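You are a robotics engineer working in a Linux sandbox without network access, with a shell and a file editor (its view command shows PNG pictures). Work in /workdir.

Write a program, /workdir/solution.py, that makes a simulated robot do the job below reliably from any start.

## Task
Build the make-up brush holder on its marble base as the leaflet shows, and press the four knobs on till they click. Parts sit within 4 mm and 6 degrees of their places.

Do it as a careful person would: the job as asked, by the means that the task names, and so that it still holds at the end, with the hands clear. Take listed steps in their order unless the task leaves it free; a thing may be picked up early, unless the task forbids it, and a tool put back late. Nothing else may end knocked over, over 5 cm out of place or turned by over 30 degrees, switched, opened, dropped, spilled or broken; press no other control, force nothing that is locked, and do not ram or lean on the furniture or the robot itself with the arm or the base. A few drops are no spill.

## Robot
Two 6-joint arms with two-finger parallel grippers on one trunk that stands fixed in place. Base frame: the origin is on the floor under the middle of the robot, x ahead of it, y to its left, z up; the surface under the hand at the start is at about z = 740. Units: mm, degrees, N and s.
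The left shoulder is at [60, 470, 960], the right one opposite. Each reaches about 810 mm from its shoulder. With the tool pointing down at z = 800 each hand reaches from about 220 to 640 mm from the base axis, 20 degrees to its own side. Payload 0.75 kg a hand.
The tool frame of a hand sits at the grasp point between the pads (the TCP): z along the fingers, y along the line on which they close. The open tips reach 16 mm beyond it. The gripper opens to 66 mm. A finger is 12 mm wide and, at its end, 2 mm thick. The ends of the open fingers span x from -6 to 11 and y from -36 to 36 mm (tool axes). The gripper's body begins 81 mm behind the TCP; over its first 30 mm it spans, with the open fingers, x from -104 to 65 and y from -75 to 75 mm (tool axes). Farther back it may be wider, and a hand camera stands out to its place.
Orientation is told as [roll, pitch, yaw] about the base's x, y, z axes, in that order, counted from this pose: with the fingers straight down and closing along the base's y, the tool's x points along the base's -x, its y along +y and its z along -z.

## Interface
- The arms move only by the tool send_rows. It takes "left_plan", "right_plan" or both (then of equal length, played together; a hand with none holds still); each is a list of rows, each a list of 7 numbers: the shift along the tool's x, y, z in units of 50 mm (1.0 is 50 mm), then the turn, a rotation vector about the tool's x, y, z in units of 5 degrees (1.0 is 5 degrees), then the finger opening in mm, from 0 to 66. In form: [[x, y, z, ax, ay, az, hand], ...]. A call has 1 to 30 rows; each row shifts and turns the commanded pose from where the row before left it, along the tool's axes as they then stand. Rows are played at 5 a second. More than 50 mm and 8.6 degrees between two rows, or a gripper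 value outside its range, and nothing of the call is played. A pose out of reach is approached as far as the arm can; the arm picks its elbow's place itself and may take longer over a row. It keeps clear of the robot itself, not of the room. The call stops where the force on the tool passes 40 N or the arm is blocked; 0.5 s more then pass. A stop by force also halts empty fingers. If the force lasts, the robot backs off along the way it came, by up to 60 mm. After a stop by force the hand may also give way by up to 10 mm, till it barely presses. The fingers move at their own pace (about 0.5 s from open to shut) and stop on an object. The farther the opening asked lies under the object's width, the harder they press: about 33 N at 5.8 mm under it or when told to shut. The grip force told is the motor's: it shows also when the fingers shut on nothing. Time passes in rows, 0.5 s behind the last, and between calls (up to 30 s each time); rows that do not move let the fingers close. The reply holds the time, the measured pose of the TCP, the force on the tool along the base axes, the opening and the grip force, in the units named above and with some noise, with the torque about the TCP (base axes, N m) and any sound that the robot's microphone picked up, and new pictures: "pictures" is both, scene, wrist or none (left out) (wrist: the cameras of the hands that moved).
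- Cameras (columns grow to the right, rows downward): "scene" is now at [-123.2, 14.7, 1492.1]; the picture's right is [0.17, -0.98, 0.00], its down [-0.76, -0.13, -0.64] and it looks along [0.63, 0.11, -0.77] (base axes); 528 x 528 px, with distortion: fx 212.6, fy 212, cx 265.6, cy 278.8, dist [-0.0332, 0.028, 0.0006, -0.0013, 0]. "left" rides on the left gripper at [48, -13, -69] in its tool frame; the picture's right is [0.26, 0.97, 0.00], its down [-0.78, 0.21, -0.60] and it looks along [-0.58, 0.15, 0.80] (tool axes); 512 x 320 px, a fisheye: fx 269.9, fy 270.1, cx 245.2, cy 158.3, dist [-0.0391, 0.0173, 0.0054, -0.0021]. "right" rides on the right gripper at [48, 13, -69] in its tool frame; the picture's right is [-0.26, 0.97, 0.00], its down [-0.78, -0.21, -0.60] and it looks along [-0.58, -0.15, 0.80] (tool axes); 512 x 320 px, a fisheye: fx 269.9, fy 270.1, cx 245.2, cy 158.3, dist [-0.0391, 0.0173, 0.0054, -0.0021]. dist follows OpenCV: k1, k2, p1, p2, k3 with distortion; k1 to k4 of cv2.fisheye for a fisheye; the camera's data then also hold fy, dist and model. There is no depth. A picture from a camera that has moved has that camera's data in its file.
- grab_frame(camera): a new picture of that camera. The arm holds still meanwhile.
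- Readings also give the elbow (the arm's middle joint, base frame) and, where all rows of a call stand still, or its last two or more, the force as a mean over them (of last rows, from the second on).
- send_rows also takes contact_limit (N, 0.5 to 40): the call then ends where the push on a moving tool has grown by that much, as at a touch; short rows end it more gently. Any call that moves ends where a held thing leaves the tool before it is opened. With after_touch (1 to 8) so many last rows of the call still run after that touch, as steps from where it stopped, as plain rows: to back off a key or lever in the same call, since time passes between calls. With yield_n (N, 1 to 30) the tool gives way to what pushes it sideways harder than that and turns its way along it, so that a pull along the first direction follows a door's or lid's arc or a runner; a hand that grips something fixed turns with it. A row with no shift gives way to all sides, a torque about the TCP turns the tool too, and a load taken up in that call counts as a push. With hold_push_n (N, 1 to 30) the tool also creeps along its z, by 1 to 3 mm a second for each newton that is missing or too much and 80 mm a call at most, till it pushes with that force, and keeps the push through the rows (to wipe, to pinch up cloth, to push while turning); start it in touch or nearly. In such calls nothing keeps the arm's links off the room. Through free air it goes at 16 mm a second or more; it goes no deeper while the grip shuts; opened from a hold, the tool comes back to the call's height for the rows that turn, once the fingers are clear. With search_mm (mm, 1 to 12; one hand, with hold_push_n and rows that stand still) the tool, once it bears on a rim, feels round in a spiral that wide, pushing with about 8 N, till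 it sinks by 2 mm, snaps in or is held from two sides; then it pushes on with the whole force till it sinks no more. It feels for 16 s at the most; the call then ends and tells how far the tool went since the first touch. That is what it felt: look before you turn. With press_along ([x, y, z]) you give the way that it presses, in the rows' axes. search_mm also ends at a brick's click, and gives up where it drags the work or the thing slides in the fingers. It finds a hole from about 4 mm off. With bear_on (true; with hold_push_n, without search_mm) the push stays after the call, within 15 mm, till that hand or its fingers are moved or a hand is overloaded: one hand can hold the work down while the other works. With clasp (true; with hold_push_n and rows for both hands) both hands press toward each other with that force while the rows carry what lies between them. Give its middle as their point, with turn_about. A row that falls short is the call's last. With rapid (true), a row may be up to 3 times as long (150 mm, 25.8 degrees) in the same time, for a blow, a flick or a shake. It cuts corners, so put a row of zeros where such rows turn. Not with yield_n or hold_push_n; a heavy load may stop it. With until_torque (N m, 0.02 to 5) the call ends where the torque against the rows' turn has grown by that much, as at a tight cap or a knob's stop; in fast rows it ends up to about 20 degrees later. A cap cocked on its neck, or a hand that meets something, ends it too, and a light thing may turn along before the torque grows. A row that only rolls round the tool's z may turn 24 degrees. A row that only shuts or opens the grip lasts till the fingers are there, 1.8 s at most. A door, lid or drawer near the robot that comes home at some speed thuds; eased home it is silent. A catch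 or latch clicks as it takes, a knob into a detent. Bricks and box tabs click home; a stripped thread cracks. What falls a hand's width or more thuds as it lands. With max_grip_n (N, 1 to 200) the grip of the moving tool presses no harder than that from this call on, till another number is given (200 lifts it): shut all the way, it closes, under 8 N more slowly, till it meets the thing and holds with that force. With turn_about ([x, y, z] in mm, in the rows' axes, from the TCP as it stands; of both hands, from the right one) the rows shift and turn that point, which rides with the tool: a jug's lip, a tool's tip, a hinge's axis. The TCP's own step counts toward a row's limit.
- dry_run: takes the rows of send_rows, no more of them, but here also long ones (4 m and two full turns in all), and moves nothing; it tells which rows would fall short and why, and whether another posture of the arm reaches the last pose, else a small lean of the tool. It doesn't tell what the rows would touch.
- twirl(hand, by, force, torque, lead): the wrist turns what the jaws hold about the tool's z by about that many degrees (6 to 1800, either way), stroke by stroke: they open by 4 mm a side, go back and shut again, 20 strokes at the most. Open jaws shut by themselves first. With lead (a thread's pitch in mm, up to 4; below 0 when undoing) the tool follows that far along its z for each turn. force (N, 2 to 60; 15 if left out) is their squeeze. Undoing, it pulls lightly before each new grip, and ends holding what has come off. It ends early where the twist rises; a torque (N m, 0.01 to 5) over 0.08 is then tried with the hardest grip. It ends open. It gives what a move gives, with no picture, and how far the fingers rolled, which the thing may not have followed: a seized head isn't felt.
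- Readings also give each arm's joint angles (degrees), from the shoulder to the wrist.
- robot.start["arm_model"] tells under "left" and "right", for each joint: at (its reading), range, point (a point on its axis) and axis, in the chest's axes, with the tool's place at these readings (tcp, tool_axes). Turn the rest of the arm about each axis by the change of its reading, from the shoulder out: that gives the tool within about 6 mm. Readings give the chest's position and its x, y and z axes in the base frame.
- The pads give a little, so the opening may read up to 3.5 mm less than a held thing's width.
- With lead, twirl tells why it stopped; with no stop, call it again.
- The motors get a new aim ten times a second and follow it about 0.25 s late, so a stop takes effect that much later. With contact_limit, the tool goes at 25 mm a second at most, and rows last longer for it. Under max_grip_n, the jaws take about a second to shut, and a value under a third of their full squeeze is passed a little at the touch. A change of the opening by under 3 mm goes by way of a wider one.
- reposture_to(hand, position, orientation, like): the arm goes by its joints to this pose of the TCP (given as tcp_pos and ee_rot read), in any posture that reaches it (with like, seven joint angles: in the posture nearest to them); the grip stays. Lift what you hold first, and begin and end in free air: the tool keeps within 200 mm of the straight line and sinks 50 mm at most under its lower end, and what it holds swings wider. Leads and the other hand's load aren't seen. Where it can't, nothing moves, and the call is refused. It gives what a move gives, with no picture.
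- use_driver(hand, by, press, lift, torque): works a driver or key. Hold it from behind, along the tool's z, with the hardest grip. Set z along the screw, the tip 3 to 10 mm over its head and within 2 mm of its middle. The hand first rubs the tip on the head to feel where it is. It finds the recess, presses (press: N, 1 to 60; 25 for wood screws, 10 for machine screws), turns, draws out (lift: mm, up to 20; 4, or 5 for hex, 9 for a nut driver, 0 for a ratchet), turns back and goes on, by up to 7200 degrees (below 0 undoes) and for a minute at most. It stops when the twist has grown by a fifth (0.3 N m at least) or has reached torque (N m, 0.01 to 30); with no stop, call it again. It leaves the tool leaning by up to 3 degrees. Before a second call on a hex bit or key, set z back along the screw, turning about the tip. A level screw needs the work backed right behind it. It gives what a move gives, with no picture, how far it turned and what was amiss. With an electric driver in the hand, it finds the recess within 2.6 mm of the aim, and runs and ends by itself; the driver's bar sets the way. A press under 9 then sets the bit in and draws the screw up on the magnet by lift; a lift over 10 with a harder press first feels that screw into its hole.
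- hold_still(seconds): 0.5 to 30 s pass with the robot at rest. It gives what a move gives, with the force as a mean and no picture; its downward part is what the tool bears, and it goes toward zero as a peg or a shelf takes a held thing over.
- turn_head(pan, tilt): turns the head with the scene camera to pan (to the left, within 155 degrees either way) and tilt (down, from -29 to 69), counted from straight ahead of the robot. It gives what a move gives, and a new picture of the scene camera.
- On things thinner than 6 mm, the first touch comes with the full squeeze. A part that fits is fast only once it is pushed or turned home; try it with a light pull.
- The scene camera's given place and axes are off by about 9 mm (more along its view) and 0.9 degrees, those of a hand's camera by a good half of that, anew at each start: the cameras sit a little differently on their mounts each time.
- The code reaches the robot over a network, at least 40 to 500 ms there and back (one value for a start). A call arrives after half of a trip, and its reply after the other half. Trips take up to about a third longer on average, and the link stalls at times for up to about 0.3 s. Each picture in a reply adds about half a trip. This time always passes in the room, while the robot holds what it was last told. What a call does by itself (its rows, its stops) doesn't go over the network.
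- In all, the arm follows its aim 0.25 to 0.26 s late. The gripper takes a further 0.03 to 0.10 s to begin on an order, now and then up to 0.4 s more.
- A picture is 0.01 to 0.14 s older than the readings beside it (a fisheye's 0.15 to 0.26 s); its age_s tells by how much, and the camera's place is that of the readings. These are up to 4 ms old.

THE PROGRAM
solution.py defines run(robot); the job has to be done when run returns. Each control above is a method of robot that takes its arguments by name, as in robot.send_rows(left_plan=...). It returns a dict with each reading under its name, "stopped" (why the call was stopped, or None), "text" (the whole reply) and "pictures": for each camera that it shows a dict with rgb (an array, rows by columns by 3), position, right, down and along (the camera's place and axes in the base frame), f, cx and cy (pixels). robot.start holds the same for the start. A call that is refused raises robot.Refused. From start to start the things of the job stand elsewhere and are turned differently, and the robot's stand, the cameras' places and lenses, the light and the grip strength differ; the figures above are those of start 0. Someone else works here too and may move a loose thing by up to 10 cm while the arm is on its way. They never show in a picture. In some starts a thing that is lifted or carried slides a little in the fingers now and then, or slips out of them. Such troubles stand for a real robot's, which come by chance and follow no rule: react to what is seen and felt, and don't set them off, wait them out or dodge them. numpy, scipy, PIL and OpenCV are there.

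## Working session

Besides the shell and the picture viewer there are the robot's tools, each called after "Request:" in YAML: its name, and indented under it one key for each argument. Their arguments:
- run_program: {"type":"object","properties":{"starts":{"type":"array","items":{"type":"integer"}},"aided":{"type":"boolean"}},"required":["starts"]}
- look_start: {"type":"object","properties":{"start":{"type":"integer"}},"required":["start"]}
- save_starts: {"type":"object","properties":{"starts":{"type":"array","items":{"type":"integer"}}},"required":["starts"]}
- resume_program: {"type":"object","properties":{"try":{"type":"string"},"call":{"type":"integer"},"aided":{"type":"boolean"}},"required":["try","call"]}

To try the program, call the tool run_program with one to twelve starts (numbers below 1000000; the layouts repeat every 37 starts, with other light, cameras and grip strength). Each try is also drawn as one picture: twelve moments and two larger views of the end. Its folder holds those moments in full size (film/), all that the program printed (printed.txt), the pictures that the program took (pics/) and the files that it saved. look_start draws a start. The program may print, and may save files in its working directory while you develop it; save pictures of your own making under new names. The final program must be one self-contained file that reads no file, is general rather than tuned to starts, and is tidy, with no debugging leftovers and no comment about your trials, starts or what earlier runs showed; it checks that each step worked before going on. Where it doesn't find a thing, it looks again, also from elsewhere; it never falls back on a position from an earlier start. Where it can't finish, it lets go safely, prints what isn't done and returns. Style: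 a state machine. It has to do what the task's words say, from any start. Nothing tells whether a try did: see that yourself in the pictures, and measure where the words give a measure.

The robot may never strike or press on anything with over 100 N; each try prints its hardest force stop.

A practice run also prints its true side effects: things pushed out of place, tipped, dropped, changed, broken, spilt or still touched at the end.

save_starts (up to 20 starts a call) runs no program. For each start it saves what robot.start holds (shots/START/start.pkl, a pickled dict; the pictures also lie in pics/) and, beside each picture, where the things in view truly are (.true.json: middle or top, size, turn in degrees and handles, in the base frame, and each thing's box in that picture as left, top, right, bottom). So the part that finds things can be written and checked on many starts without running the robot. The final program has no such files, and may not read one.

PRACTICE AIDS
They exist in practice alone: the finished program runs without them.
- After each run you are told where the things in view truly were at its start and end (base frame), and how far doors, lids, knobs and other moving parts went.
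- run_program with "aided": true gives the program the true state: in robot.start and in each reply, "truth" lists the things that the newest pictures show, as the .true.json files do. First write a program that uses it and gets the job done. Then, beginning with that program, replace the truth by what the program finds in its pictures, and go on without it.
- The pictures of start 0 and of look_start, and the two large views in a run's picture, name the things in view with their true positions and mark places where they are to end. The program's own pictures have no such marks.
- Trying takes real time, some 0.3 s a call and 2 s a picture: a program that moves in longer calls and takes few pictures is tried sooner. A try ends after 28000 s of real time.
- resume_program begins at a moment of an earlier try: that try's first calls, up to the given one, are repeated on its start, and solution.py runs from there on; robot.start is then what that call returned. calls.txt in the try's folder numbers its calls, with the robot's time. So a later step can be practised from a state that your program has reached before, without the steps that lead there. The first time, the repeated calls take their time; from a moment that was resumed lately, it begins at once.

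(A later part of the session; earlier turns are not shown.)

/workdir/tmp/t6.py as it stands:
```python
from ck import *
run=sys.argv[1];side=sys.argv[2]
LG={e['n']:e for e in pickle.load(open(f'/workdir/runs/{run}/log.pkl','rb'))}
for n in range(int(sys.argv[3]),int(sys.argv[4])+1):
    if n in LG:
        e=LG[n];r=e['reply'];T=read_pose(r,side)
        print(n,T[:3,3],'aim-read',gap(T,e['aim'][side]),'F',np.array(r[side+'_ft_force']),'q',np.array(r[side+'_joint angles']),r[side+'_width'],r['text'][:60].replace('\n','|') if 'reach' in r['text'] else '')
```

Request:
run_program:
  starts: [40,43,45,47,85,49,50,51,52,53,54,55]

```text
start 40: the program ran to its end; ended at 988 s after 576 calls; force stops 0; side effects: none; picture: runs/024_start40/film.png
truly, at the start (base frame, mm): marble base middle [436.0, 72.0, 748.0], turned -49.0 degrees; pink pane middle [431.0, 402.0, 795.0], turned 2.0 degrees; pink pane middle [432.0, 362.0, 795.0], turned 2.0 degrees; pink pane middle [434.0, 322.0, 795.0], turned 2.0 degrees; pink pane middle [435.0, 282.0, 795.0], turned 2.0 degrees; white divider middle [437.0, 242.0, 793.0], turned 2.0 degrees; teal divider middle [439.0, 202.0, 793.0], turned 2.0 degrees; grooved post middle [535.0, -81.0, 808.0], turned -90.0 degrees; grooved post middle [535.0, -137.0, 808.0], turned -90.0 degrees; grooved post middle [535.0, -193.0, 808.0], turned -90.0 degrees; grooved post middle [535.0, -249.0, 808.0], turned -90.0 degrees; top frame middle [435.0, -110.0, 764.0], turned -90.0 degrees; pearl knob middle [294.0, 109.0, 749.0], turned 92.0 degrees; pearl knob middle [447.0, -299.0, 749.0], turned -44.0 degrees; pearl knob middle [650.0, -65.0, 749.0], turned 28.0 degrees; pearl knob middle [573.0, -41.0,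 749.0], turned 112.0 degrees
truly, at the end (base frame, mm): marble base middle [339.0, 53.0, 748.0], turned -48.0 degrees; pink pane middle [310.0, 86.0, 799.0], turned -138.0 degrees; pink pane middle [372.0, 83.0, 799.0], turned -48.0 degrees; pink pane middle [307.0, 23.0, 799.0], turned -48.0 degrees; pink pane middle [369.0, 21.0, 799.0], turned -138.0 degrees; white divider middle [340.0, 53.0, 793.0], turned -48.0 degrees; teal divider middle [339.0, 53.0, 793.0], turned 42.0 degrees; grooved post middle [342.0, 116.0, 801.0], turned -137.0 degrees; grooved post middle [401.0, 51.0, 801.0], turned -138.0 degrees; grooved post middle [277.0, 56.0, 801.0], turned -138.0 degrees; grooved post middle [336.0, -9.0, 801.0], turned -138.0 degrees; top frame middle [339.0, 53.0, 844.0], turned -48.0 degrees; pearl knob middle [309.0, 199.0, 749.0], turned -28.0 degrees; pearl knob middle [447.0, -301.0, 749.0], turned -42.0 degrees; pearl knob middle [342.0, 116.0, 856.0], turned -4.0 degrees; pearl knob middle [574.0, -41.0, 749.0], turned 131.0 degrees
Not done (the knob or its seat is out of reach): knob, knob, knob

start 43: the program ran to its end; ended at 979 s after 584 calls; force stops 0; side effects: none; picture: runs/024_start43/film.png
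truly, at the start (base frame, mm): marble base middle [395.0, 82.0, 748.0], turned -111.0 degrees; pink pane middle [336.0, 413.0, 795.0], turned -1.0 degrees; pink pane middle [335.0, 373.0, 795.0], turned -1.0 degrees; pink pane middle [334.0, 333.0, 795.0], turned -1.0 degrees; pink pane middle [333.0, 293.0, 795.0], turned -1.0 degrees; white divider middle [333.0, 253.0, 793.0], turned -1.0 degrees; teal divider middle [332.0, 213.0, 793.0], turned -1.0 degrees; grooved post middle [435.0, -81.0, 808.0], turned -90.0 degrees; grooved post middle [435.0, -137.0, 808.0], turned -90.0 degrees; grooved post middle [435.0, -193.0, 808.0], turned -90.0 degrees; grooved post middle [435.0, -249.0, 808.0], turned -90.0 degrees; top frame middle [335.0, -110.0, 764.0], turned -90.0 degrees; pearl knob middle [530.0, -165.0, 749.0], turned -141.0 degrees; pearl knob middle [409.0, -28.0, 749.0], turned 76.0 degrees; pearl knob middle [263.0, 30.0, 749.0], turned -19.0 degrees; pearl knob middle [280.0, -234.0, 758.0], turned -79.0 degrees
truly, at the end (base frame, mm): marble base middle [343.0, 67.0, 748.0], turned -110.0 degrees; pink pane middle [302.0, 83.0, 799.0], turned -110.0 degrees; pink pane middle [358.0, 108.0, 799.0], turned -20.0 degrees; pink pane middle [328.0, 25.0, 799.0], turned -20.0 degrees; pink pane middle [385.0, 52.0, 799.0], turned -110.0 degrees; white divider middle [342.0, 67.0, 793.0], turned -20.0 degrees; teal divider middle [342.0, 67.0, 793.0], turned -109.0 degrees; grooved post middle [399.0, 93.0, 801.0], turned -20.0 degrees; grooved post middle [316.0, 124.0, 801.0], turned -20.0 degrees; grooved post middle [369.0, 10.0, 801.0], turned -20.0 degrees; grooved post middle [287.0, 41.0, 801.0], turned -110.0 degrees; top frame middle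 [343.0, 68.0, 844.0], turned -20.0 degrees; pearl knob middle [287.0, 41.0, 856.0], turned -132.0 degrees; pearl knob middle [369.0, 10.0, 856.0], turned 5.0 degrees; pearl knob middle [316.0, 124.0, 856.0], turned -69.0 degrees; pane board middle [334.0, 311.0, 752.0], turned -91.0 degrees
The holder is built.

start 45: the program ran to its end; ended at 845 s after 525 calls; force stops 0; side effects: none; picture: runs/024_start45/film.png
truly, at the start (base frame, mm): marble base middle [401.0, 81.0, 748.0], turned 76.0 degrees; pink pane middle [461.0, 405.0, 795.0], turned 4.0 degrees; pink pane middle [464.0, 365.0, 795.0], turned 4.0 degrees; pink pane middle [467.0, 326.0, 795.0], turned 4.0 degrees; pink pane middle [470.0, 286.0, 795.0], turned 4.0 degrees; white divider middle [473.0, 246.0, 793.0], turned 4.0 degrees; teal divider middle [476.0, 206.0, 793.0], turned 4.0 degrees; grooved post middle [534.0, -72.0, 808.0], turned -91.0 degrees; grooved post middle [533.0, -128.0, 808.0], turned -91.0 degrees; grooved post middle [532.0, -184.0, 808.0], turned -91.0 degrees; grooved post middle [531.0, -240.0, 808.0], turned -91.0 degrees; top frame middle [434.0, -99.0, 764.0], turned -91.0 degrees; pearl knob middle [513.0, -298.0, 749.0], turned 84.0 degrees; pearl knob middle [294.0, 63.0, 749.0], turned 154.0 degrees; pearl knob middle [355.0, -297.0, 749.0], turned -130.0 degrees; pearl knob middle [555.0, 81.0, 749.0], turned -121.0 degrees
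truly, at the end (base frame, mm): marble base middle [380.0, 64.0, 748.0], turned 77.0 degrees; pink pane middle [337.0, 74.0, 799.0], turned -103.0 degrees; pink pane middle [390.0, 107.0, 799.0], turned -13.0 degrees; pink pane middle [371.0, 21.0, 799.0], turned -13.0 degrees; pink pane middle [423.0, 54.0, 799.0], turned -103.0 degrees; white divider middle [380.0, 63.0, 793.0], turned -13.0 degrees; teal divider middle [380.0, 64.0, 793.0], turned 77.0 degrees; grooved post middle [433.0, 97.0, 801.0], turned -13.0 degrees; grooved post middle [347.0, 117.0, 801.0], turned -13.0 degrees; grooved post middle [413.0, 11.0, 801.0], turned -12.0 degrees; grooved post middle [328.0, 31.0, 801.0], turned -13.0 degrees; top frame middle [379.0, 64.0, 844.0], turned -103.0 degrees; pearl knob middle [433.0, 97.0, 856.0], turned 20.0 degrees; pearl knob middle [328.0, 31.0, 856.0], turned 112.0 degrees; pearl knob middle [347.0, 117.0, 856.0], turned -174.0 degrees; pearl knob middle [413.0, 11.0, 856.0], turned -64.0 degrees
The holder is built.

start 47: the program ran to its end; ended at 783 s after 504 calls; force stops 0; side effects: none; picture: runs/024_start47/film.png
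truly, at the start (base frame, mm): marble base middle [380.0, 77.0, 748.0], turned 158.0 degrees; pink pane middle [396.0, 409.0, 795.0], turned 12.0 degrees; pink pane middle [405.0, 370.0, 795.0], turned 12.0 degrees; pink pane middle [413.0, 331.0, 795.0], turned 12.0 degrees; pink pane middle [421.0, 292.0, 795.0], turned 12.0 degrees; white divider middle [429.0, 253.0, 793.0], turned 12.0 degrees; teal divider middle [437.0, 214.0, 793.0], turned 12.0 degrees; grooved post middle [538.0, -79.0, 808.0], turned -90.0 degrees; grooved post middle [538.0, -135.0, 808.0], turned -90.0 degrees; grooved post middle [538.0, -191.0, 808.0], turned -90.0 degrees; grooved post middle [539.0, -247.0, 808.0], turned -90.0 degrees; top frame middle [438.0, -108.0, 764.0], turned -90.0 degrees; pearl knob middle [353.0, -273.0, 749.0], turned 170.0 degrees; pearl knob middle [606.0, -91.0, 749.0], turned 153.0 degrees; pearl knob middle [523.0, -277.0, 758.0], turned -178.0 degrees; pearl knob middle [283.0, -135.0, 749.0], turned -16.0 degrees
truly, at the end (base frame, mm): marble base middle [354.0, 62.0, 748.0], turned 159.0 degrees; pink pane middle [313.0, 78.0, 799.0], turned -111.0 degrees; pink pane middle [370.0, 103.0, 799.0], turned -22.0 degrees; pink pane middle [338.0, 21.0, 799.0], turned -22.0 degrees; pink pane middle [395.0, 46.0, 799.0], turned -111.0 degrees; white divider middle [354.0, 62.0, 793.0], turned -21.0 degrees; teal divider middle [354.0, 61.0, 793.0], turned -111.0 degrees; grooved post middle [410.0, 87.0, 801.0], turned -22.0 degrees; grooved post middle [328.0, 119.0, 801.0], turned -21.0 degrees; grooved post middle [379.0, 5.0, 801.0], turned -112.0 degrees; grooved post middle [297.0, 37.0, 801.0], turned -22.0 degrees; top frame middle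 [353.0, 62.0, 844.0], turned -21.0 degrees; pearl knob middle [328.0, 119.0, 856.0], turned -143.0 degrees; pearl knob middle [410.0, 87.0, 856.0], turned -159.0 degrees; pearl knob middle [379.0, 5.0, 856.0], turned -153.0 degrees; pearl knob middle [297.0, 37.0, 856.0], turned 53.0 degrees
The holder is built.

start 85: the program ran to its end; ended at 813 s after 565 calls; force stops 0; side effects: none; picture: runs/024_start85/film.png
truly, at the start (base frame, mm): marble base middle [511.0, 82.0, 748.0], turned 22.0 degrees; pink pane middle [444.0, 412.0, 795.0], turned 3.0 degrees; pink pane middle [446.0, 372.0, 795.0], turned 3.0 degrees; pink pane middle [449.0, 332.0, 795.0], turned 3.0 degrees; pink pane middle [451.0, 292.0, 795.0], turned 3.0 degrees; white divider middle [453.0, 252.0, 793.0], turned 3.0 degrees; teal divider middle [455.0, 212.0, 793.0], turned 3.0 degrees; grooved post middle [535.0, -81.0, 808.0], turned -90.0 degrees; grooved post middle [535.0, -137.0, 808.0], turned -90.0 degrees; grooved post middle [535.0, -193.0, 808.0], turned -90.0 degrees; grooved post middle [535.0, -249.0, 808.0], turned -90.0 degrees; top frame middle [435.0, -110.0, 764.0], turned -90.0 degrees; pearl knob middle [603.0, -80.0, 749.0], turned 170.0 degrees; pearl knob middle [716.0, -210.0, 749.0], turned 45.0 degrees; pearl knob middle [480.0, -341.0, 749.0], turned 171.0 degrees; pearl knob middle [314.0, -58.0, 749.0], turned 106.0 degrees
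truly, at the end (base frame, mm): marble base middle [328.0, 53.0, 748.0], turned 32.0 degrees; pink pane middle [305.0, 91.0, 799.0], turned 31.0 degrees; pink pane middle [290.0, 31.0, 799.0], turned -58.0 degrees; pink pane middle [365.0, 77.0, 799.0], turned -58.0 degrees; pink pane middle [352.0, 16.0, 799.0], turned 31.0 degrees; white divider middle [329.0, 53.0, 793.0], turned -59.0 degrees; teal divider middle [329.0, 53.0, 793.0], turned -148.0 degrees; grooved post middle [342.0, 114.0, 801.0], turned -149.0 degrees; grooved post middle [389.0, 39.0, 801.0], turned -149.0 degrees; grooved post middle [267.0, 68.0, 801.0], turned -149.0 degrees; grooved post middle [313.0, -7.0, 801.0], turned -149.0 degrees; top frame middle [328.0, 53.0, 844.0], turned -59.0 degrees; pearl knob middle [342.0, 114.0, 856.0], turned -169.0 degrees; pearl knob middle [313.0, -7.0, 856.0], turned 105.0 degrees; pearl knob middle [267.0, 68.0, 856.0], turned -168.0 degrees; pearl knob middle [389.0, 39.0, 856.0], turned 147.0 degrees
The holder is built.

start 49: the program ran to its end; ended at 882 s after 558 calls; force stops 0; side effects: none; picture: runs/024_start49/film.png
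truly, at the start (base frame, mm): marble base middle [486.0, 68.0, 748.0], turned -98.0 degrees; pink pane middle [537.0, 418.0, 795.0], turned 0.0 degrees; pink pane middle [538.0, 378.0, 795.0], turned 0.0 degrees; pink pane middle [538.0, 338.0, 795.0], turned 0.0 degrees; pink pane middle [538.0, 298.0, 795.0], turned 0.0 degrees; white divider middle [539.0, 259.0, 793.0], turned 0.0 degrees; teal divider middle [539.0, 219.0, 793.0], turned 0.0 degrees; grooved post middle [585.0, -81.0, 808.0], turned -90.0 degrees; grooved post middle [585.0, -137.0, 808.0], turned -90.0 degrees; grooved post middle [585.0, -193.0, 808.0], turned -90.0 degrees; grooved post middle [585.0, -249.0, 808.0], turned -90.0 degrees; top frame middle [485.0, -110.0, 764.0], turned -90.0 degrees; pearl knob middle [329.0, 22.0, 749.0], turned -167.0 degrees; pearl knob middle [652.0, 74.0, 749.0], turned -82.0 degrees; pearl knob middle [383.0, -171.0, 749.0], turned 31.0 degrees; pane board middle [538.0, 317.0, 752.0], turned -90.0 degrees
truly, at the end (base frame, mm): marble base middle [363.0, 40.0, 748.0], turned -97.0 degrees; pink pane middle [368.0, 84.0, 799.0], turned -7.0 degrees; pink pane middle [319.0, 45.0, 799.0], turned -96.0 degrees; pink pane middle [407.0, 35.0, 799.0], turned -97.0 degrees; pink pane middle [358.0, -4.0, 799.0], turned -7.0 degrees; white divider middle [363.0, 39.0, 793.0], turned -97.0 degrees; teal divider middle [364.0, 39.0, 793.0], turned 173.0 degrees; grooved post middle [412.0, 78.0, 801.0], turned -7.0 degrees; grooved post middle [324.0, 89.0, 801.0], turned -7.0 degrees; grooved post middle [402.0, -9.0, 801.0], turned -7.0 degrees; grooved post middle [314.0, 1.0, 801.0], turned -97.0 degrees; top frame middle [363.0, 39.0, 844.0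], turned -7.0 degrees; pearl knob middle [412.0, 78.0, 856.0], turned -126.0 degrees; pearl knob middle [315.0, 1.0, 856.0], turned -83.0 degrees; pearl knob middle [402.0, -9.0, 856.0], turned -19.0 degrees; pearl knob middle [324.0, 89.0, 856.0], turned 154.0 degrees
The holder is built.

start 50: the program ran to its end; ended at 956 s after 664 calls; force stops 2, the hardest at 40 N; side effects: none; picture: runs/024_start50/film.png
truly, at the start (base frame, mm): marble base middle [399.0, 74.0, 748.0], turned -116.0 degrees; pink pane middle [395.0, 413.0, 795.0], turned 12.0 degrees; pink pane middle [403.0, 374.0, 795.0], turned 12.0 degrees; pink pane middle [412.0, 335.0, 795.0], turned 12.0 degrees; pink pane middle [420.0, 296.0, 795.0], turned 12.0 degrees; white divider middle [429.0, 257.0, 793.0], turned 12.0 degrees; teal divider middle [438.0, 218.0, 793.0], turned 12.0 degrees; grooved post middle [535.0, -81.0, 808.0], turned -90.0 degrees; grooved post middle [535.0, -137.0, 808.0], turned -90.0 degrees; grooved post middle [535.0, -193.0, 808.0], turned -90.0 degrees; grooved post middle [535.0, -249.0, 808.0], turned -90.0 degrees; top frame middle [435.0, -110.0, 764.0], turned -90.0 degrees; pearl knob middle [683.0, -293.0, 749.0], turned 169.0 degrees; pearl knob middle [296.0, -209.0, 749.0], turned -103.0 degrees; pearl knob middle [340.0, -246.0, 749.0], turned 106.0 degrees; pane board middle [416.0, 315.0, 752.0], turned -78.0 degrees
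truly, at the end (base frame, mm): marble base middle [374.0, 70.0, 748.0], turned -116.0 degrees; pink pane middle [334.0, 90.0, 799.0], turned -116.0 degrees; pink pane middle [393.0, 110.0, 799.0], turned -26.0 degrees; pink pane middle [355.0, 31.0, 799.0], turned -26.0 degrees; pink pane middle [414.0, 52.0, 799.0], turned -116.0 degrees; white divider middle [374.0, 71.0, 793.0], turned -26.0 degrees; teal divider middle [374.0, 71.0, 793.0], turned 64.0 degrees; grooved post middle [432.0, 91.0, 801.0], turned -26.0 degrees; grooved post middle [354.0, 129.0, 801.0], turned -116.0 degrees; grooved post middle [394.0, 12.0, 801.0], turned -116.0 degrees; grooved post middle [315.0, 50.0, 801.0], turned -116.0 degrees; top frame middle [374.0, 71.0, 844.0], turned -116.0 degrees; pearl knob middle [354.0, 129.0, 856.0], turned -166.0 degrees; pearl knob middle [432.0, 91.0, 856.0], turned 172.0 degrees; pearl knob middle [315.0, 50.0, 856.0], turned -179.0 degrees; pearl knob middle [394.0, 12.0, 856.0], turned 50.0 degrees
The holder is built.

start 51: the program ran to its end; ended at 957 s after 539 calls; force stops 0; side effects: none; picture: runs/024_start51/film.png
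truly, at the start (base frame, mm): marble base middle [535.0, 90.0, 748.0], turned -78.0 degrees; pink pane middle [484.0, 415.0, 795.0], turned 10.0 degrees; pink pane middle [491.0, 376.0, 795.0], turned 10.0 degrees; pink pane middle [498.0, 336.0, 795.0], turned 10.0 degrees; pink pane middle [506.0, 297.0, 795.0], turned 10.0 degrees; white divider middle [513.0, 258.0, 793.0], turned 10.0 degrees; teal divider middle [520.0, 219.0, 793.0], turned 10.0 degrees; grooved post middle [535.0, -81.0, 808.0], turned -90.0 degrees; grooved post middle [535.0, -137.0, 808.0], turned -90.0 degrees; grooved post middle [535.0, -193.0, 808.0], turned -90.0 degrees; grooved post middle [535.0, -249.0, 808.0], turned -90.0 degrees; top frame middle [435.0, -110.0, 764.0], turned -90.0 degrees; pearl knob middle [280.0, 105.0, 749.0], turned 157.0 degrees; pearl knob middle [510.0, -287.0, 758.0], turned -152.0 degrees; pearl knob middle [325.0, -265.0, 749.0], turned -8.0 degrees; pearl knob middle [637.0, -169.0, 749.0], turned 113.0 degrees
truly, at the end (base frame, mm): marble base middle [376.0, 45.0, 748.0], turned -96.0 degrees; pink pane middle [380.0, 89.0, 799.0], turned -7.0 degrees; pink pane middle [332.0, 50.0, 799.0], turned -96.0 degrees; pink pane middle [420.0, 40.0, 799.0], turned -96.0 degrees; pink pane middle [371.0, 1.0, 799.0], turned -6.0 degrees; white divider middle [376.0, 44.0, 793.0], turned -96.0 degrees; teal divider middle [376.0, 44.0, 793.0], turned 174.0 degrees; grooved post middle [424.0, 83.0, 801.0], turned -6.0 degrees; grooved post middle [337.0, 93.0, 801.0], turned -6.0 degrees; grooved post middle [415.0, -4.0, 801.0], turned -6.0 degrees; grooved post middle [327.0, 6.0, 801.0], turned -6.0 degrees; top frame middle [375.0, 44.0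, 844.0], turned -96.0 degrees; pearl knob middle [415.0, -4.0, 856.0], turned 101.0 degrees; pearl knob middle [337.0, 93.0, 856.0], turned -169.0 degrees; pearl knob middle [328.0, 6.0, 856.0], turned -44.0 degrees; pearl knob middle [424.0, 83.0, 856.0], turned 157.0 degrees
The holder is built.

start 52: the program ran to its end; ended at 1057 s after 538 calls; force stops 0; side effects: none; picture: runs/024_start52/film.png
truly, at the start (base frame, mm): marble base middle [459.0, 75.0, 748.0], turned -79.0 degrees; pink pane middle [426.0, 401.0, 795.0], turned 20.0 degrees; pink pane middle [440.0, 364.0, 795.0], turned 20.0 degrees; pink pane middle [453.0, 326.0, 795.0], turned 20.0 degrees; pink pane middle [467.0, 288.0, 795.0], turned 20.0 degrees; white divider middle [480.0, 251.0, 793.0], turned 20.0 degrees; teal divider middle [494.0, 213.0, 793.0], turned 20.0 degrees; grooved post middle [516.0, -78.0, 808.0], turned -89.0 degrees; grooved post middle [516.0, -134.0, 808.0], turned -89.0 degrees; grooved post middle [517.0, -190.0, 808.0], turned -89.0 degrees; grooved post middle [517.0, -246.0, 808.0], turned -89.0 degrees; top frame middle [416.0, -108.0, 764.0], turned -89.0 degrees; pearl knob middle [505.0, -357.0, 749.0], turned -1.0 degrees; pearl knob middle [291.0, -311.0, 749.0], turned 0.0 degrees; pearl knob middle [601.0, 76.0, 749.0], turned 161.0 degrees; pearl knob middle [631.0, -138.0, 749.0], turned 8.0 degrees
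truly, at the end (base frame, mm): marble base middle [333.0, 48.0, 748.0], turned -77.0 degrees; pink pane middle [323.0, 90.0, 799.0], turned 13.0 degrees; pink pane middle [291.0, 38.0, 799.0], turned -77.0 degrees; pink pane middle [376.0, 58.0, 799.0], turned -77.0 degrees; pink pane middle [344.0, 5.0, 799.0], turned 13.0 degrees; white divider middle [334.0, 47.0, 793.0], turned -77.0 degrees; teal divider middle [334.0, 48.0, 793.0], turned -167.0 degrees; grooved post middle [366.0, 101.0, 801.0], turned 14.0 degrees; grooved post middle [280.0, 81.0, 801.0], turned -77.0 degrees; grooved post middle [386.0, 15.0, 801.0], turned -167.0 degrees; grooved post middle [301.0, -5.0, 801.0], turned -77.0 degrees; top frame middle [333.0, 47.0, 844.0], turned 13.0 degrees; pearl knob middle [280.0, 81.0, 856.0], turned -166.0 degrees; pearl knob middle [366.0, 101.0, 856.0], turned -65.0 degrees; pearl knob middle [386.0, 15.0, 856.0], turned 94.0 degrees; pearl knob middle [301.0, -5.0, 856.0], turned 21.0 degrees
The holder is built.

start 53: the program ran to its end; ended at 859 s after 588 calls; force stops 0; side effects: none; picture: runs/024_start53/film.png
truly, at the start (base frame, mm): marble base middle [414.0, 182.0, 748.0], turned 54.0 degrees; pink pane middle [484.0, 516.0, 795.0], turned -10.0 degrees; pink pane middle [478.0, 477.0, 795.0], turned -10.0 degrees; pink pane middle [471.0, 437.0, 795.0], turned -10.0 degrees; pink pane middle [464.0, 398.0, 795.0], turned -10.0 degrees; white divider middle [457.0, 359.0, 793.0], turned -10.0 degrees; teal divider middle [450.0, 319.0, 793.0], turned -10.0 degrees; grooved post middle [507.0, 17.0, 808.0], turned -90.0 degrees; grooved post middle [507.0, -39.0, 808.0], turned -90.0 degrees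; grooved post middle [507.0, -95.0, 808.0], turned -90.0 degrees; grooved post middle [508.0, -151.0, 808.0], turned -90.0 degrees; top frame middle [407.0, -13.0, 764.0], turned -90.0 degrees; pearl knob middle [552.0, 237.0, 749.0], turned 135.0 degrees; pearl knob middle [564.0, -4.0, 749.0], turned 148.0 degrees; pearl knob middle [294.0, 86.0, 749.0], turned 30.0 degrees; pearl knob middle [452.0, -231.0, 749.0], turned 152.0 degrees
truly, at the end (base frame, mm): marble base middle [310.0, 146.0, 748.0], turned 69.0 degrees; pink pane middle [269.0, 161.0, 799.0], turned -112.0 degrees; pink pane middle [326.0, 187.0, 799.0], turned -21.0 degrees; pink pane middle [294.0, 104.0, 799.0], turned -21.0 degrees; pink pane middle [351.0, 129.0, 799.0], turned -111.0 degrees; white divider middle [311.0, 145.0, 793.0], turned -21.0 degrees; teal divider middle [310.0, 145.0, 793.0], turned 69.0 degrees; grooved post middle [335.0, 88.0, 801.0], turned -21.0 degrees; grooved post middle [367.0, 171.0, 801.0], turned -111.0 degrees; grooved post middle [285.0, 203.0, 801.0], turned -111.0 degrees; grooved post middle [253.0, 120.0, 801.0], turned -21.0 degrees; top frame middle [310.0, 146.0, 844.0], turned -21.0 degrees; pearl knob middle [335.0, 88.0, 856.0], turned -117.0 degrees; pearl knob middle [285.0, 203.0, 856.0], turned 125.0 degrees; pearl knob middle [253.0, 120.0, 856.0], turned -121.0 degrees; pearl knob middle [367.0, 171.0, 856.0], turned 121.0 degrees
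The holder is built.

start 54: the program ran to its end; ended at 917 s after 550 calls; force stops 0; side effects: none; picture: runs/024_start54/film.png
truly, at the start (base frame, mm): marble base middle [519.0, 119.0, 748.0], turned -71.0 degrees; pink pane middle [414.0, 461.0, 795.0], turned 11.0 degrees; pink pane middle [422.0, 422.0, 795.0], turned 11.0 degrees; pink pane middle [430.0, 383.0, 795.0], turned 11.0 degrees; pink pane middle [437.0, 343.0, 795.0], turned 11.0 degrees; white divider middle [445.0, 304.0, 793.0], turned 11.0 degrees; teal divider middle [453.0, 265.0, 793.0], turned 11.0 degrees; grooved post middle [429.0, -42.0, 808.0], turned -85.0 degrees; grooved post middle [433.0, -98.0, 808.0], turned -85.0 degrees; grooved post middle [438.0, -154.0, 808.0], turned -85.0 degrees; grooved post middle [443.0, -209.0, 808.0], turned -85.0 degrees; top frame middle [331.0, -79.0, 764.0], turned -85.0 degrees; pearl knob middle [361.0, 31.0, 749.0], turned -121.0 degrees; pearl knob middle [628.0, -212.0, 749.0], turned -155.0 degrees; pearl knob middle [573.0, -67.0, 749.0], turned 41.0 degrees; pearl knob middle [440.0, -337.0, 749.0], turned 139.0 degrees
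truly, at the end (base frame, mm): marble base middle [274.0, 73.0, 748.0], turned -75.0 degrees; pink pane middle [263.0, 116.0, 799.0], turned 14.0 degrees; pink pane middle [231.0, 63.0, 799.0], turned -76.0 degrees; pink pane middle [317.0, 84.0, 799.0], turned -76.0 degrees; pink pane middle [285.0, 31.0, 799.0], turned 14.0 degrees; white divider middle [275.0, 73.0, 793.0], turned -76.0 degrees; teal divider middle [274.0, 73.0, 793.0], turned -165.0 degrees; grooved post middle [327.0, 42.0, 801.0], turned -75.0 degrees; grooved post middle [305.0, 127.0, 801.0], turned 15.0 degrees; grooved post middle [220.0, 105.0, 801.0], turned -75.0 degrees; grooved post middle [242.0, 20.0, 801.0], turned -75.0 degrees; top frame middle [273.0, 73.0, 844.0], turned -165.0 degrees; pearl knob middle [327.0, 42.0, 856.0], turned -98.0 degrees; pearl knob middle [220.0, 105.0, 856.0], turned -89.0 degrees; pearl knob middle [305.0, 127.0, 856.0], turned 66.0 degrees; pearl knob middle [242.0, 20.0, 856.0], turned -156.0 degrees
The holder is built.

start 55: the program ran to its end; ended at 888 s after 559 calls; force stops 0; side effects: none; picture: runs/024_start55/film.png
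truly, at the start (base frame, mm): marble base middle [557.0, 82.0, 748.0], turned 177.0 degrees; pink pane middle [440.0, 419.0, 795.0], turned -4.0 degrees; pink pane middle [437.0, 379.0, 795.0], turned -4.0 degrees; pink pane middle [435.0, 339.0, 795.0], turned -4.0 degrees; pink pane middle [432.0, 299.0, 795.0], turned -4.0 degrees; white divider middle [429.0, 259.0, 793.0], turned -4.0 degrees; teal divider middle [426.0, 219.0, 793.0], turned -4.0 degrees; grooved post middle [483.0, -70.0, 808.0], turned -83.0 degrees; grooved post middle [490.0, -126.0, 808.0], turned -83.0 degrees; grooved post middle [498.0, -181.0, 808.0], turned -83.0 degrees; grooved post middle [505.0, -237.0, 808.0], turned -83.0 degrees; top frame middle [388.0, -112.0, 764.0], turned -83.0 degrees; pearl knob middle [304.0, -336.0, 749.0], turned -169.0 degrees; pearl knob middle [457.0, -187.0, 758.0], turned 118.0 degrees; pearl knob middle [565.0, -439.0, 749.0], turned -27.0 degrees; pearl knob middle [393.0, -222.0, 758.0], turned 159.0 degrees
truly, at the end (base frame, mm): marble base middle [334.0, 42.0, 748.0], turned -179.0 degrees; pink pane middle [333.0, 86.0, 799.0], turned 1.0 degrees; pink pane middle [290.0, 42.0, 799.0], turned -89.0 degrees; pink pane middle [378.0, 43.0, 799.0], turned -89.0 degrees; pink pane middle [334.0, -2.0, 799.0], turned 1.0 degrees; white divider middle [334.0, 42.0, 793.0], turned -90.0 degrees; teal divider middle [334.0, 42.0, 793.0], turned -180.0 degrees; grooved post middle [377.0, 87.0, 801.0], turned -90.0 degrees; grooved post middle [289.0, 86.0, 801.0], turned -90.0 degrees; grooved post middle [378.0, -1.0, 801.0], turned -89.0 degrees; grooved post middle [290.0, -2.0, 801.0], turned 91.0 degrees; top frame middle [333.0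, 42.0, 844.0], turned -180.0 degrees; pearl knob middle [378.0, -1.0, 856.0], turned 71.0 degrees; pearl knob middle [377.0, 87.0, 856.0], turned 178.0 degrees; pearl knob middle [290.0, -2.0, 856.0], turned 34.0 degrees; pearl knob middle [289.0, 86.0, 856.0], turned -121.0 degrees
The holder is built.
```

```bash
cd /workdir; cp -r src /tmp/src_024; python tmp/s.py 024 | cut -c1-400; n=$(grep -n "== release knob" runs/024_start40/log.txt | head -1 | cut -d: -f1); tail -n +$n runs/024_start40/log.txt | cut -c1-170 | head -70
```

```text
024_start40 <knob may lie on its side>@19 study:1 mv slide W1 T1 P1 P1 P1 P1 p2 p1 p1 p1 F1 study:90 <knob or its seat is out of reach>@500 K1 <knob may lie on its side>@533 study:90 <knob or its seat is out of reach>@542 <knob may lie on its side>@548 study:90 <knob or its seat is out of reach>@557 <knob may lie on its side>@563 study:90 <knob or its seat is out of reach>@572 END 988s
024_start43 mv slide W2 T1 P1 P1 P1 P2 p2 p1 p1 p1 F1 <knob may lie on its side>@438 study:90 <knob or its seat is out of reach>@451 K2 K1 K1 K3 END 979s
024_start45 mv slide W1 T1 P1 P1 P1 P1 p1 p1 p1 p1 F1 < knob is not where it should be>@401 K1 < knob is not where it should be>@439 K1 K1 K1 END 844s
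024_start47 slide W1 T1 P1 P1 P1 P1 p1 p1 p1 WEAK@322 p1 F1 K1 K1 <knob may lie on its side>@438 study:1 K1 K1 END 783s
024_start49 mv slide W1 T1 P1 P1 P2 P1 p1 p1 p1 p1 F1 < knob is not where it should be>@418 K1 K1 < knob is not where it should be>@483 K1 K1 END 882s
024_start50 HEARD None STOP stopped in row 1 (left hand): the force on t@25 <left arm was stopped: stopped in row 1 (left>@25 HEARD None STOP stopped in row 1 (left hand): the force on t@40 <left arm was stopped: stopped in row 1 (left>@40 slide W4 T1 P1 P1 P1 P1 p1 p1 p3 p1 F1 < knob is not where it should be>@472 K1 WEAK@514 K1 study:0 K1 K2 END 956s
024_start51 slide W1 T1 P1 P1 P1 P1 p1 p1 p1 p1 F1 <knob or its seat is out of reach>@400 K1 K1 K1 <knob may lie on its side>@495 study:1 K1 END 956s
024_start52 slide W1 T3 P2 P1 P1 P1 p1 p1 p1 p1 F1 K1 < knob is not where it should be>@437 K1 K1 K1 END 1057s
024_start53 mv slide W1 T2 P1 P1 P5 P1 p1 p1 p1 p1 F1 K1 K1 K1 K1 END 859s
024_start54 mv slide < white divider is not where it should be>@72++ W4 T2 P1 P1 P1 P1 p1 p1 p1 p1 F1 K1 K1 K1 K1 END 917s
024_start55 slide W1 T1 P1 P1 P1 P1 p6 < pink pane is not where it should be>@317+++ p1 p1 p1 F1 K1 K1 K1 < knob is not where it should be>@524 K1 END 887s
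024_start85 slide W1 T1 P1 P1 P1 P1 p3 p1 p1 p1 <top frame slipped>@381 HEARD None STOP stopped in row 1 (right hand): the held thin@382 search F1 K1 K1 < knob is not where it should be>@486 K1 K1 END 813s
[525 906s] == release knob 1
[528 911s] == check
       v153 marbl  l:0.79/18 r!0.00/0; knob  l:0.75/9 r:0.61/9;
   left at [0.1 0.2 1.6 0.  0.  0. ]
[530 914s] == survey
[530 914s] == place_base
[530 914s] == fetch
[530 914s] pick knob right [572.2 -43.2 740. ] lean 0 tilt 32
       v155 knob #4 r:0.51/8 r:0.51/8 r!0.31/11 r:0.60/11 r:0.61/11 r!0.32/14;
[533 922s] TROUBLE Toppled('the knob may lie on its side')
[533 922s] == recover
[533 922s] == study
       v156 knob  r:0.56/10 r:0.71/10 r:0.61/10 r:0.59/8 r:0.48/9 r:0.56/9 r!0.38/8 r:0.42/12 r:0.42/10 r!0.39/11 r!0.28/10 r:0.42/11 r!0.38/8 r!0.24/10 r:0.41/9 r!0.35/8
[542 933s] study True [573.5 -42.1 748. ] lean 90 41
[542 933s] == survey
[542 933s] == place_base
[542 933s] == fetch
[542 933s] TROUBLE Trouble('the knob or its seat is out of reach')
[542 933s] == recover
[545 939s] note_knobs [312. 200.] [ 449. -305.] [572. -44.]
[545 939s] == survey
[545 939s] == place_base
[545 939s] == fetch
[545 939s] pick knob right [572.3 -44.1 740. ] lean 0 tilt 32
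       v160 knob #4 r:0.54/8 r:0.54/8 r!0.30/12 r:0.65/11 r:0.63/11 r!0.34/14;
[548 945s] TROUBLE Toppled('the knob may lie on its side')
[548 945s] == recover
[548 945s] == study
       v161 knob  r:0.66/10 r:0.63/10 r:0.64/10 r:0.59/8 r:0.47/9 r:0.59/8 r!0.38/10 r:0.40/12 r!0.37/10 r:0.43/11 r!0.31/11 r!0.31/12 r!0.38/9 r!0.25/11 r!0.39/10 r!0.36
[557 956s] study True [573.6 -42.1 748. ] lean 90 42
[557 956s] == survey
[557 956s] == place_base
[557 956s] == fetch
[557 956s] TROUBLE Trouble('the knob or its seat is out of reach')
[557 956s] == recover
[560 962s] note_knobs [312. 200.] [ 449. -305.] [572. -44.]
[560 962s] == survey
[560 962s] == place_base
[560 962s] == fetch
[560 962s] pick knob right [572.4 -44.3 740. ] lean 0 tilt 32
       v165 knob #4 r:0.54/8 r:0.55/8 r!0.34/12 r:0.63/11 r:0.62/11 r!0.29/14;
[563 967s] TROUBLE Toppled('the knob may lie on its side')
[563 967s] == recover
[563 967s] == study
       v166 knob  r:0.60/10 r:0.65/10 r:0.62/10 r:0.58/8 r:0.47/9 r:0.58/8 r!0.40/8 r:0.41/12 r:0.41/10 r:0.43/11 r!0.26/11 r!0.30/12 r!0.36/8 r!0.32/10 r!0.36/10 r!0.35/
[572 978s] study True [573.4 -42.3 747.9] lean 90 41
[572 978s] == survey
[572 978s] == place_base
[572 978s] == fetch
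[572 978s] TROUBLE Trouble('the knob or its seat is out of reach')
[572 978s] == give_up
[572 978s] == finish
[576 988s] END cpu 56
```

```bash
cd /workdir; cat tmp/crop.py; grep -n "study\|restage\|pick knob\|note_knobs" runs/024_start40/log.txt | cut -c1-120 | head -24; cd tmp; python crop.py m.png 024_start40 5 36 156 157 158 160
```

```text
# crop.py out run scale half v1 v2 ... : crops round the green overlay
import sys,cv2,numpy as np;sys.path.insert(0,'/workdir/dev');from mont import mont
out,run,s,h=sys.argv[1],sys.argv[2],float(sys.argv[3]),int(sys.argv[4]);ims=[]
for v in sys.argv[5:]:
    i=cv2.imread(f'/workdir/runs/{run}/v{int(v):03d}.jpg');g=(i[...,1].astype(int)-i[...,2]>90)&(i[...,1].astype(int)-i[...,0]>90)
    y,x=np.median(np.argwhere(g),0).astype(int) if g.any() else (400,512)
    c=np.pad(i,((h,h),(h,h),(0,0)))[y:y+2*h,x:x+2*h];c=cv2.resize(c,None,fx=s,fy=s,interpolation=cv2.INTER_CUBIC);cv2.putText(c,v,(3,14),0,.5,(0,255,255),1);ims.append(c)
mont(ims,max(1,int(1500/(2*h*s))),out)
7:[6 8s] note_knobs [296.  99.]
9:[9 12s] note_knobs [294. 104.]
12:[13 17s] note_knobs [294. 104.] [ 449. -305.]
14:[16 21s] note_knobs [302. 112.] [ 449. -305.] [567. -60.]
16:[16 21s] pick knob left [302.4 111.9 740. ] lean 0 tilt 0
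20:[19 27s] == study
22:[29 53s] study True [293.6 109.6 744.8] lean 1 90
25:[29 53s] pick knob left [293.6 109.4 736.8] lean 1 tilt 0
27:[47 94s] restage knob [309.6 200.4 740. ] 0
32:[62 117s] note_knobs [312. 200.] [ 449. -305.] [572. -42.]
329:[432 748s] pick knob right [571.7 -42.  740. ] lean 0 tilt 32
370:[491 853s] == study
372:[500 863s] study True [573.5 -41.6 748.1] lean 90 42
378:[503 869s] note_knobs [312. 200.] [ 449. -305.] [572. -43.] [648. -69.]
382:[503 869s] pick knob right [647.5 -68.7 740. ] lean 0 tilt 39
404:[530 914s] pick knob right [572.2 -43.2 740. ] lean 0 tilt 32
408:[533 922s] == study
410:[542 933s] study True [573.5 -42.1 748. ] lean 90 41
416:[545 939s] note_knobs [312. 200.] [ 449. -305.] [572. -44.]
420:[545 939s] pick knob right [572.3 -44.1 740. ] lean 0 tilt 32
424:[548 945s] == study
426:[557 956s] study True [573.6 -42.1 748. ] lean 90 42
432:[560 962s] note_knobs [312. 200.] [ 449. -305.] [572. -44.]
436:[560 962s] pick knob right [572.4 -44.3 740. ] lean 0 tilt 32
```

View /workdir/tmp/m.png

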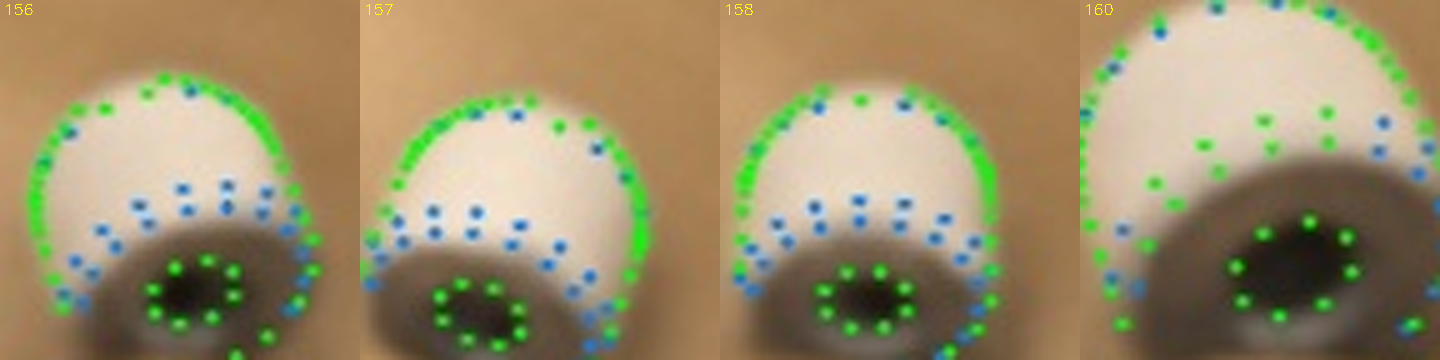

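```bash
cd /workdir; sed -n 329,345p runs/024_start40/log.txt | cut -c1-260; echo; grep -n "study\|restage\|pick knob\|note_knobs\|TROUBLE" runs/024_start43/log.txt | cut -c1-120 | head -24; echo; grep -h -B2 "TROUBLE Gone('the knob" runs/024_start*/log.txt | cut -c1-150
```

```text
[432 748s] pick knob right [571.7 -42.  740. ] lean 0 tilt 32
       v125 knob #2 r:0.57/8 r:0.56/8 r:0.53/9 r:0.54/10 r!0.28/12 r!0.16/8; knob #2 r:0.53/8 r:0.53/8 r:0.49/10 r:0.49/10 r!0.29/13 r!0.20/14;
[445 772s] == carry
       v127 marbl  l:0.76/18 r!0.00/0; knob  r!0.28/7 l:0.45/5 r!0.28/7 l:0.46/5 r!0.30/7 l:0.46/5; top  l:0.68/25 r:0.62/18;
[448 777s] look [ 1.7 -2.8 21.7 -0.2 -0.4 -0.2] [0.6 0.7 0.6] [ 0.4  0.8  0.6  0.  -0.1  0. ]
[448 777s] == seat knob 0
[449 779s] hover [-0.5  0.8 12.  -0.4  0.1 -0.1]
       v129 marbl  l:0.74/18 r!0.00/0; knob  r!0.24/7 l:0.41/4 r!0.23/6 l!0.40/5 r!0.23/7 l:0.43/5; top  l:0.71/22 r:0.61/16;
[450 780s] look [-0.3  0.7 11.8 -0.3 -0.  -0. ] [0.6 0.7 0.6] [ 0.3  0.5  0.7 -0.  -0.1  0.1]
[455 786s] hover [-0.2  0.6 13.4  0.1  0.  -0.1]
[456 788s] press [ 1.9  1.6 10.2  0.3 -0.6 -0. ]
[457 793s] trace [ 2.5  0.7 10.4  0.5 -0.7  0. ]
       v131 marbl  l:0.76/18 r!0.00/0; knob  r!0.24/7 l:0.52/5 r!0.26/6 l:0.45/5 r!0.29/7 l:0.56/6; top  l:0.68/22 r:0.60/16;
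[458 794s] look [ 2.8  0.7 10.3  0.5 -0.7  0.1] [0.6 0.7 0.6] [ 0.8  0.3  0.8  0.  -0.1  0. ]
[458 794s] == seat knob 1
[459 795s] press [ 2.8  0.4 17.3  0.5 -0.9  0.3]
[464 801s] hover [ 1.1 -0.1 13.3  0.1 -0.   0.2]

7:[6 7s] note_knobs [400.   1.]
10:[9 12s] note_knobs [400.   1.] [279.  35.]
13:[13 16s] note_knobs [420. -21.] [279.  35.] [ 293. -227.]
15:[16 20s] note_knobs [420. -21.] [279.  35.] [ 290. -232.] [ 538. -161.]
17:[16 20s] pick knob right [279.5  35.1 740. ] lean 0 tilt 15
19:[32 50s] restage knob [ 229.3 -120.4  740. ] 0
24:[50 83s] note_knobs [417. -26.] [ 229. -120.] [ 290. -232.] [ 538. -160.]
338:[434 708s] pick knob right [ 289.7 -232.2  749. ] lean 0 tilt 32
340:[438 722s] TROUBLE Toppled('the knob may lie on its side')
342:[441 728s] == study
344:[451 753s] study True [ 278.7 -241.5  747.7] lean 90 -95
348:[451 753s] TROUBLE Trouble('the knob or its seat is out of reach')
350:[454 760s] note_knobs [417. -26.] [ 229. -120.] [ 279. -234.] [ 538. -160.]
354:[454 760s] pick knob right [ 279.3 -234.2  749. ] lean 0 tilt 32
383:[484 814s] pick knob right [ 229.3 -120.4  740. ] lean 0 tilt 25
406:[510 859s] pick knob right [417.1 -25.5 740. ] lean 0 tilt 15
428:[543 907s] pick knob right [ 538.  -159.7  740. ] lean 0 tilt 15

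[397 629s] pick knob right [ 340.7 -301.6  740. ] lean 0 tilt 32
       v119 knob ABSENT r!0.20/9 r!0.20/9 r!0.36/11 r!0.24/9 r!0.19/9 r!0.25/9;
[401 642s] TROUBLE Gone('the knob is not where it should be')
--
[434 696s] pick knob left [546.6  73.9 740. ] lean 0 tilt 25
       v131 knob ABSENT l!0.12/10 l!0.13/10 l!0.30/12 l!0.29/14 l!0.30/10 l!0.24/9;
[439 708s] TROUBLE Gone('the knob is not where it should be')
--
[415 660s] pick knob left [656.9  86.4 740. ] lean 0 tilt 39
       v121 knob ABSENT l!0.17/9 l!0.17/9 l!0.14/10 l!0.20/13 l!0.09/9 l!0.07/9;
[418 667s] TROUBLE Gone('the knob is not where it should be')
--
[480 760s] pick knob right [ 395.2 -160.9  740. ] lean 0 tilt 25
       v143 knob ABSENT r!0.15/9 r!0.15/9 r!0.14/13 r!0.11/10 r!0.12/9 r!0.18/9;
[483 768s] TROUBLE Gone('the knob is not where it should be')
--
[469 665s] pick knob right [556.7 -48.6 749. ] lean 0 tilt 32
       v137 knob ABSENT r!0.17/6 r!0.07/5 r!0.25/5 r!0.23/6 r!0.00/5 r!0.00/9;
[472 671s] TROUBLE Gone('the knob is not where it should be')
--
[431 842s] pick knob right [ 286.7 -309.6  740. ] lean 0 tilt 25
       v133 knob #2 r:0.46/9 r:0.47/9 r!0.24/9 r!0.19/9 r!0.22/11 r!0.24/14; knob ABSENT r!0.02/9 r!0.02/9 r!0.01/9 r!0.01/9 r!0.02/13 r!0.01/16;
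[437 858s] TROUBLE Gone('the knob is not where it should be')
--
[520 822s] pick knob right [ 598.1 -447.3  740. ] lean 0 tilt 0
       v173 knob hid r!0.03/4 r!0.02/4 r!0.02/9 r!0.02/9 r!0.02/11 r!0.01/11;
[524 832s] TROUBLE Gone('the knob is not where it should be')
--
[481 699s] pick knob right [328.7 -60.6 740. ] lean 0 tilt 15
       v146 knob ABSENT r!0.04/8 r!0.03/7 r!0.04/9 r!0.03/12 r!0.03/13 r!0.07/14;
[486 707s] TROUBLE Gone('the knob is not where it should be')
```

```bash
cd /workdir; sed -n 1,45p runs/024_start50/log.txt | cut -c1-180; cd tmp; python t6.py 024_start50 left 20 26
```

```text
[0 0s] == wake
[2 4s] == survey
calib True 0.71
   locate v0 marble base True l:0.91/38 [403.5  70.  757. ] 65
   locate v0 board False
   locate v0 rack True l:0.53/36 [436.5 214.3 740. ] 13
[6 6s] note_knobs
   locate v1 board False
[9 10s] note_knobs [ 337. -246.] [ 296. -209.]
calib True 0.81
   locate v2 board False
[13 14s] note_knobs [ 338. -247.] [ 294. -211.] [ 680. -295.]
   locate v3 board True r:0.73/81 [ 534.4 -164.6  740. ] 0
[16 17s] note_knobs [ 340. -246.] [ 295. -210.] [ 680. -295.] [552. -40.]
[16 17s] == place_base
[25 27s] HEARD None STOP stopped in row 1 (left hand): the force on the tool passed its limit at 40 N (the readings are from after the stop); the commanded pose is now the measured
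       v4 marbl  l:0.85/39; marbl  l:0.78/33;
[25 27s] TROUBLE Trouble('the left arm was stopped: stopped in row 1 (left hand): the force on the tool passed its limit at 40 N (the readings are from after the stop); the command
[25 27s] == recover
   locate v6 marble base True l:0.93/59 [398.7  73.3 757. ] 64
[31 34s] note_knobs [ 340. -246.] [ 295. -210.] [ 680. -295.] [556. -50.]
[31 34s] == survey
[31 34s] == place_base
[40 48s] HEARD None STOP stopped in row 1 (left hand): the force on the tool passed its limit at 40 N (the readings are from after the stop); the commanded pose is now the measured
       v7 marbl  l:0.86/43; marbl  l:0.75/29;
[40 48s] TROUBLE Trouble('the left arm was stopped: stopped in row 1 (left hand): the force on the tool passed its limit at 40 N (the readings are from after the stop); the command
[40 48s] == recover
   locate v9 marble base True l:0.92/59 [398.8  73.6 757. ] 64
[46 59s] note_knobs [ 340. -246.] [ 295. -210.] [ 680. -295.] [556. -50.]
[46 59s] == survey
[46 59s] == place_base
       v10 marbl  l:0.89/42; marbl  l:0.76/30;
   locate v12 marble base True l:0.93/61 [373.7  70.2 757. ] 65
[62 85s] note_knobs [ 340. -246.] [ 295. -210.] [ 680. -295.] [557. -49.]
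[62 85s] slide_base left goal [360.  60.] 64
[62 85s] == survey
[62 85s] == place_base
[62 85s] == fetch
[62 85s] pick white divider left [425.8 257.2 753. ] lean 2 tilt 0
       v13 white  l:0.60/19; white  l:0.56/20;
[73 102s] == carry
       v15 marbl  r:0.92/42 l:0.85/35; white  l:0.37/12 r!0.19/12 l!0.37/12 r:0.44/12 l!0.30/6 r:0.47/13;
[76 106s] look [-5.3 -1.3 13.8 -0.5 -0.1 -0.3] [0.7 0.2 1.2]
[76 106s] == seat white divider 0
[77 108s] hover [ 3.3 -1.5  9.1 -7.5 -4.1 -0. ]
20 [337.5  40.  771.4] aim-read [ 3.9 -4.4  6.8 -1.2 -0.5  0.3] F [-4.2  7.   3.5] q [57.4 44.9  0.  77.3 -0.8 56.8 29.8] 17.9 
21 [338.   39.4 771.2] aim-read [ 2.9 -3.4  6.3 -0.9 -0.3  0.2] F [-3.9  3.8  3.2] q [57.4 44.9  0.  77.3 -0.8 56.5 29.8] 17.9 
22 [338.5  38.1 772.4] aim-read [ 5.5 -5.2 20.5 -2.  -1.3  0.2] F [  6.9 -10.6  -5.9] q [57.4 44.7  0.  77.3 -0.6 56.2 29.9] 17.9 
23 [339.7  39.6 772.1] aim-read [ 3.4 -4.5 16.2 -1.3 -1.  -0.1] F [  6.3 -10.4  -3.4] q [57.2 44.7  0.  77.5 -0.6 56.2 29.7] 17.9 
24 [340.7  38.3 771.3] aim-read [ 1.1 -3.2 -8.2 -0.4 -0.4 -0.9] F [-11.8  16.3  24.1] q [57.2 44.8  0.  77.4 -0.7 55.7 30.8] 18.9 
25 [343.2  38.6 771.7] aim-read [-0.1 -4.3  3.7 -0.8 -0.4  0.1] F [-1.3  2.3  0.2] q [57.  44.9  0.  77.1 -0.8 55.9 30.5] 6.1 
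26 [343.6  37.8 774.2] aim-read [ 3.  -4.3 10.8 -1.1 -0.6  0. ] F [  6.3 -10.   -5.2] q [57.  44.6  0.  77.1 -0.9 55.7 30.6] 0.0 
```

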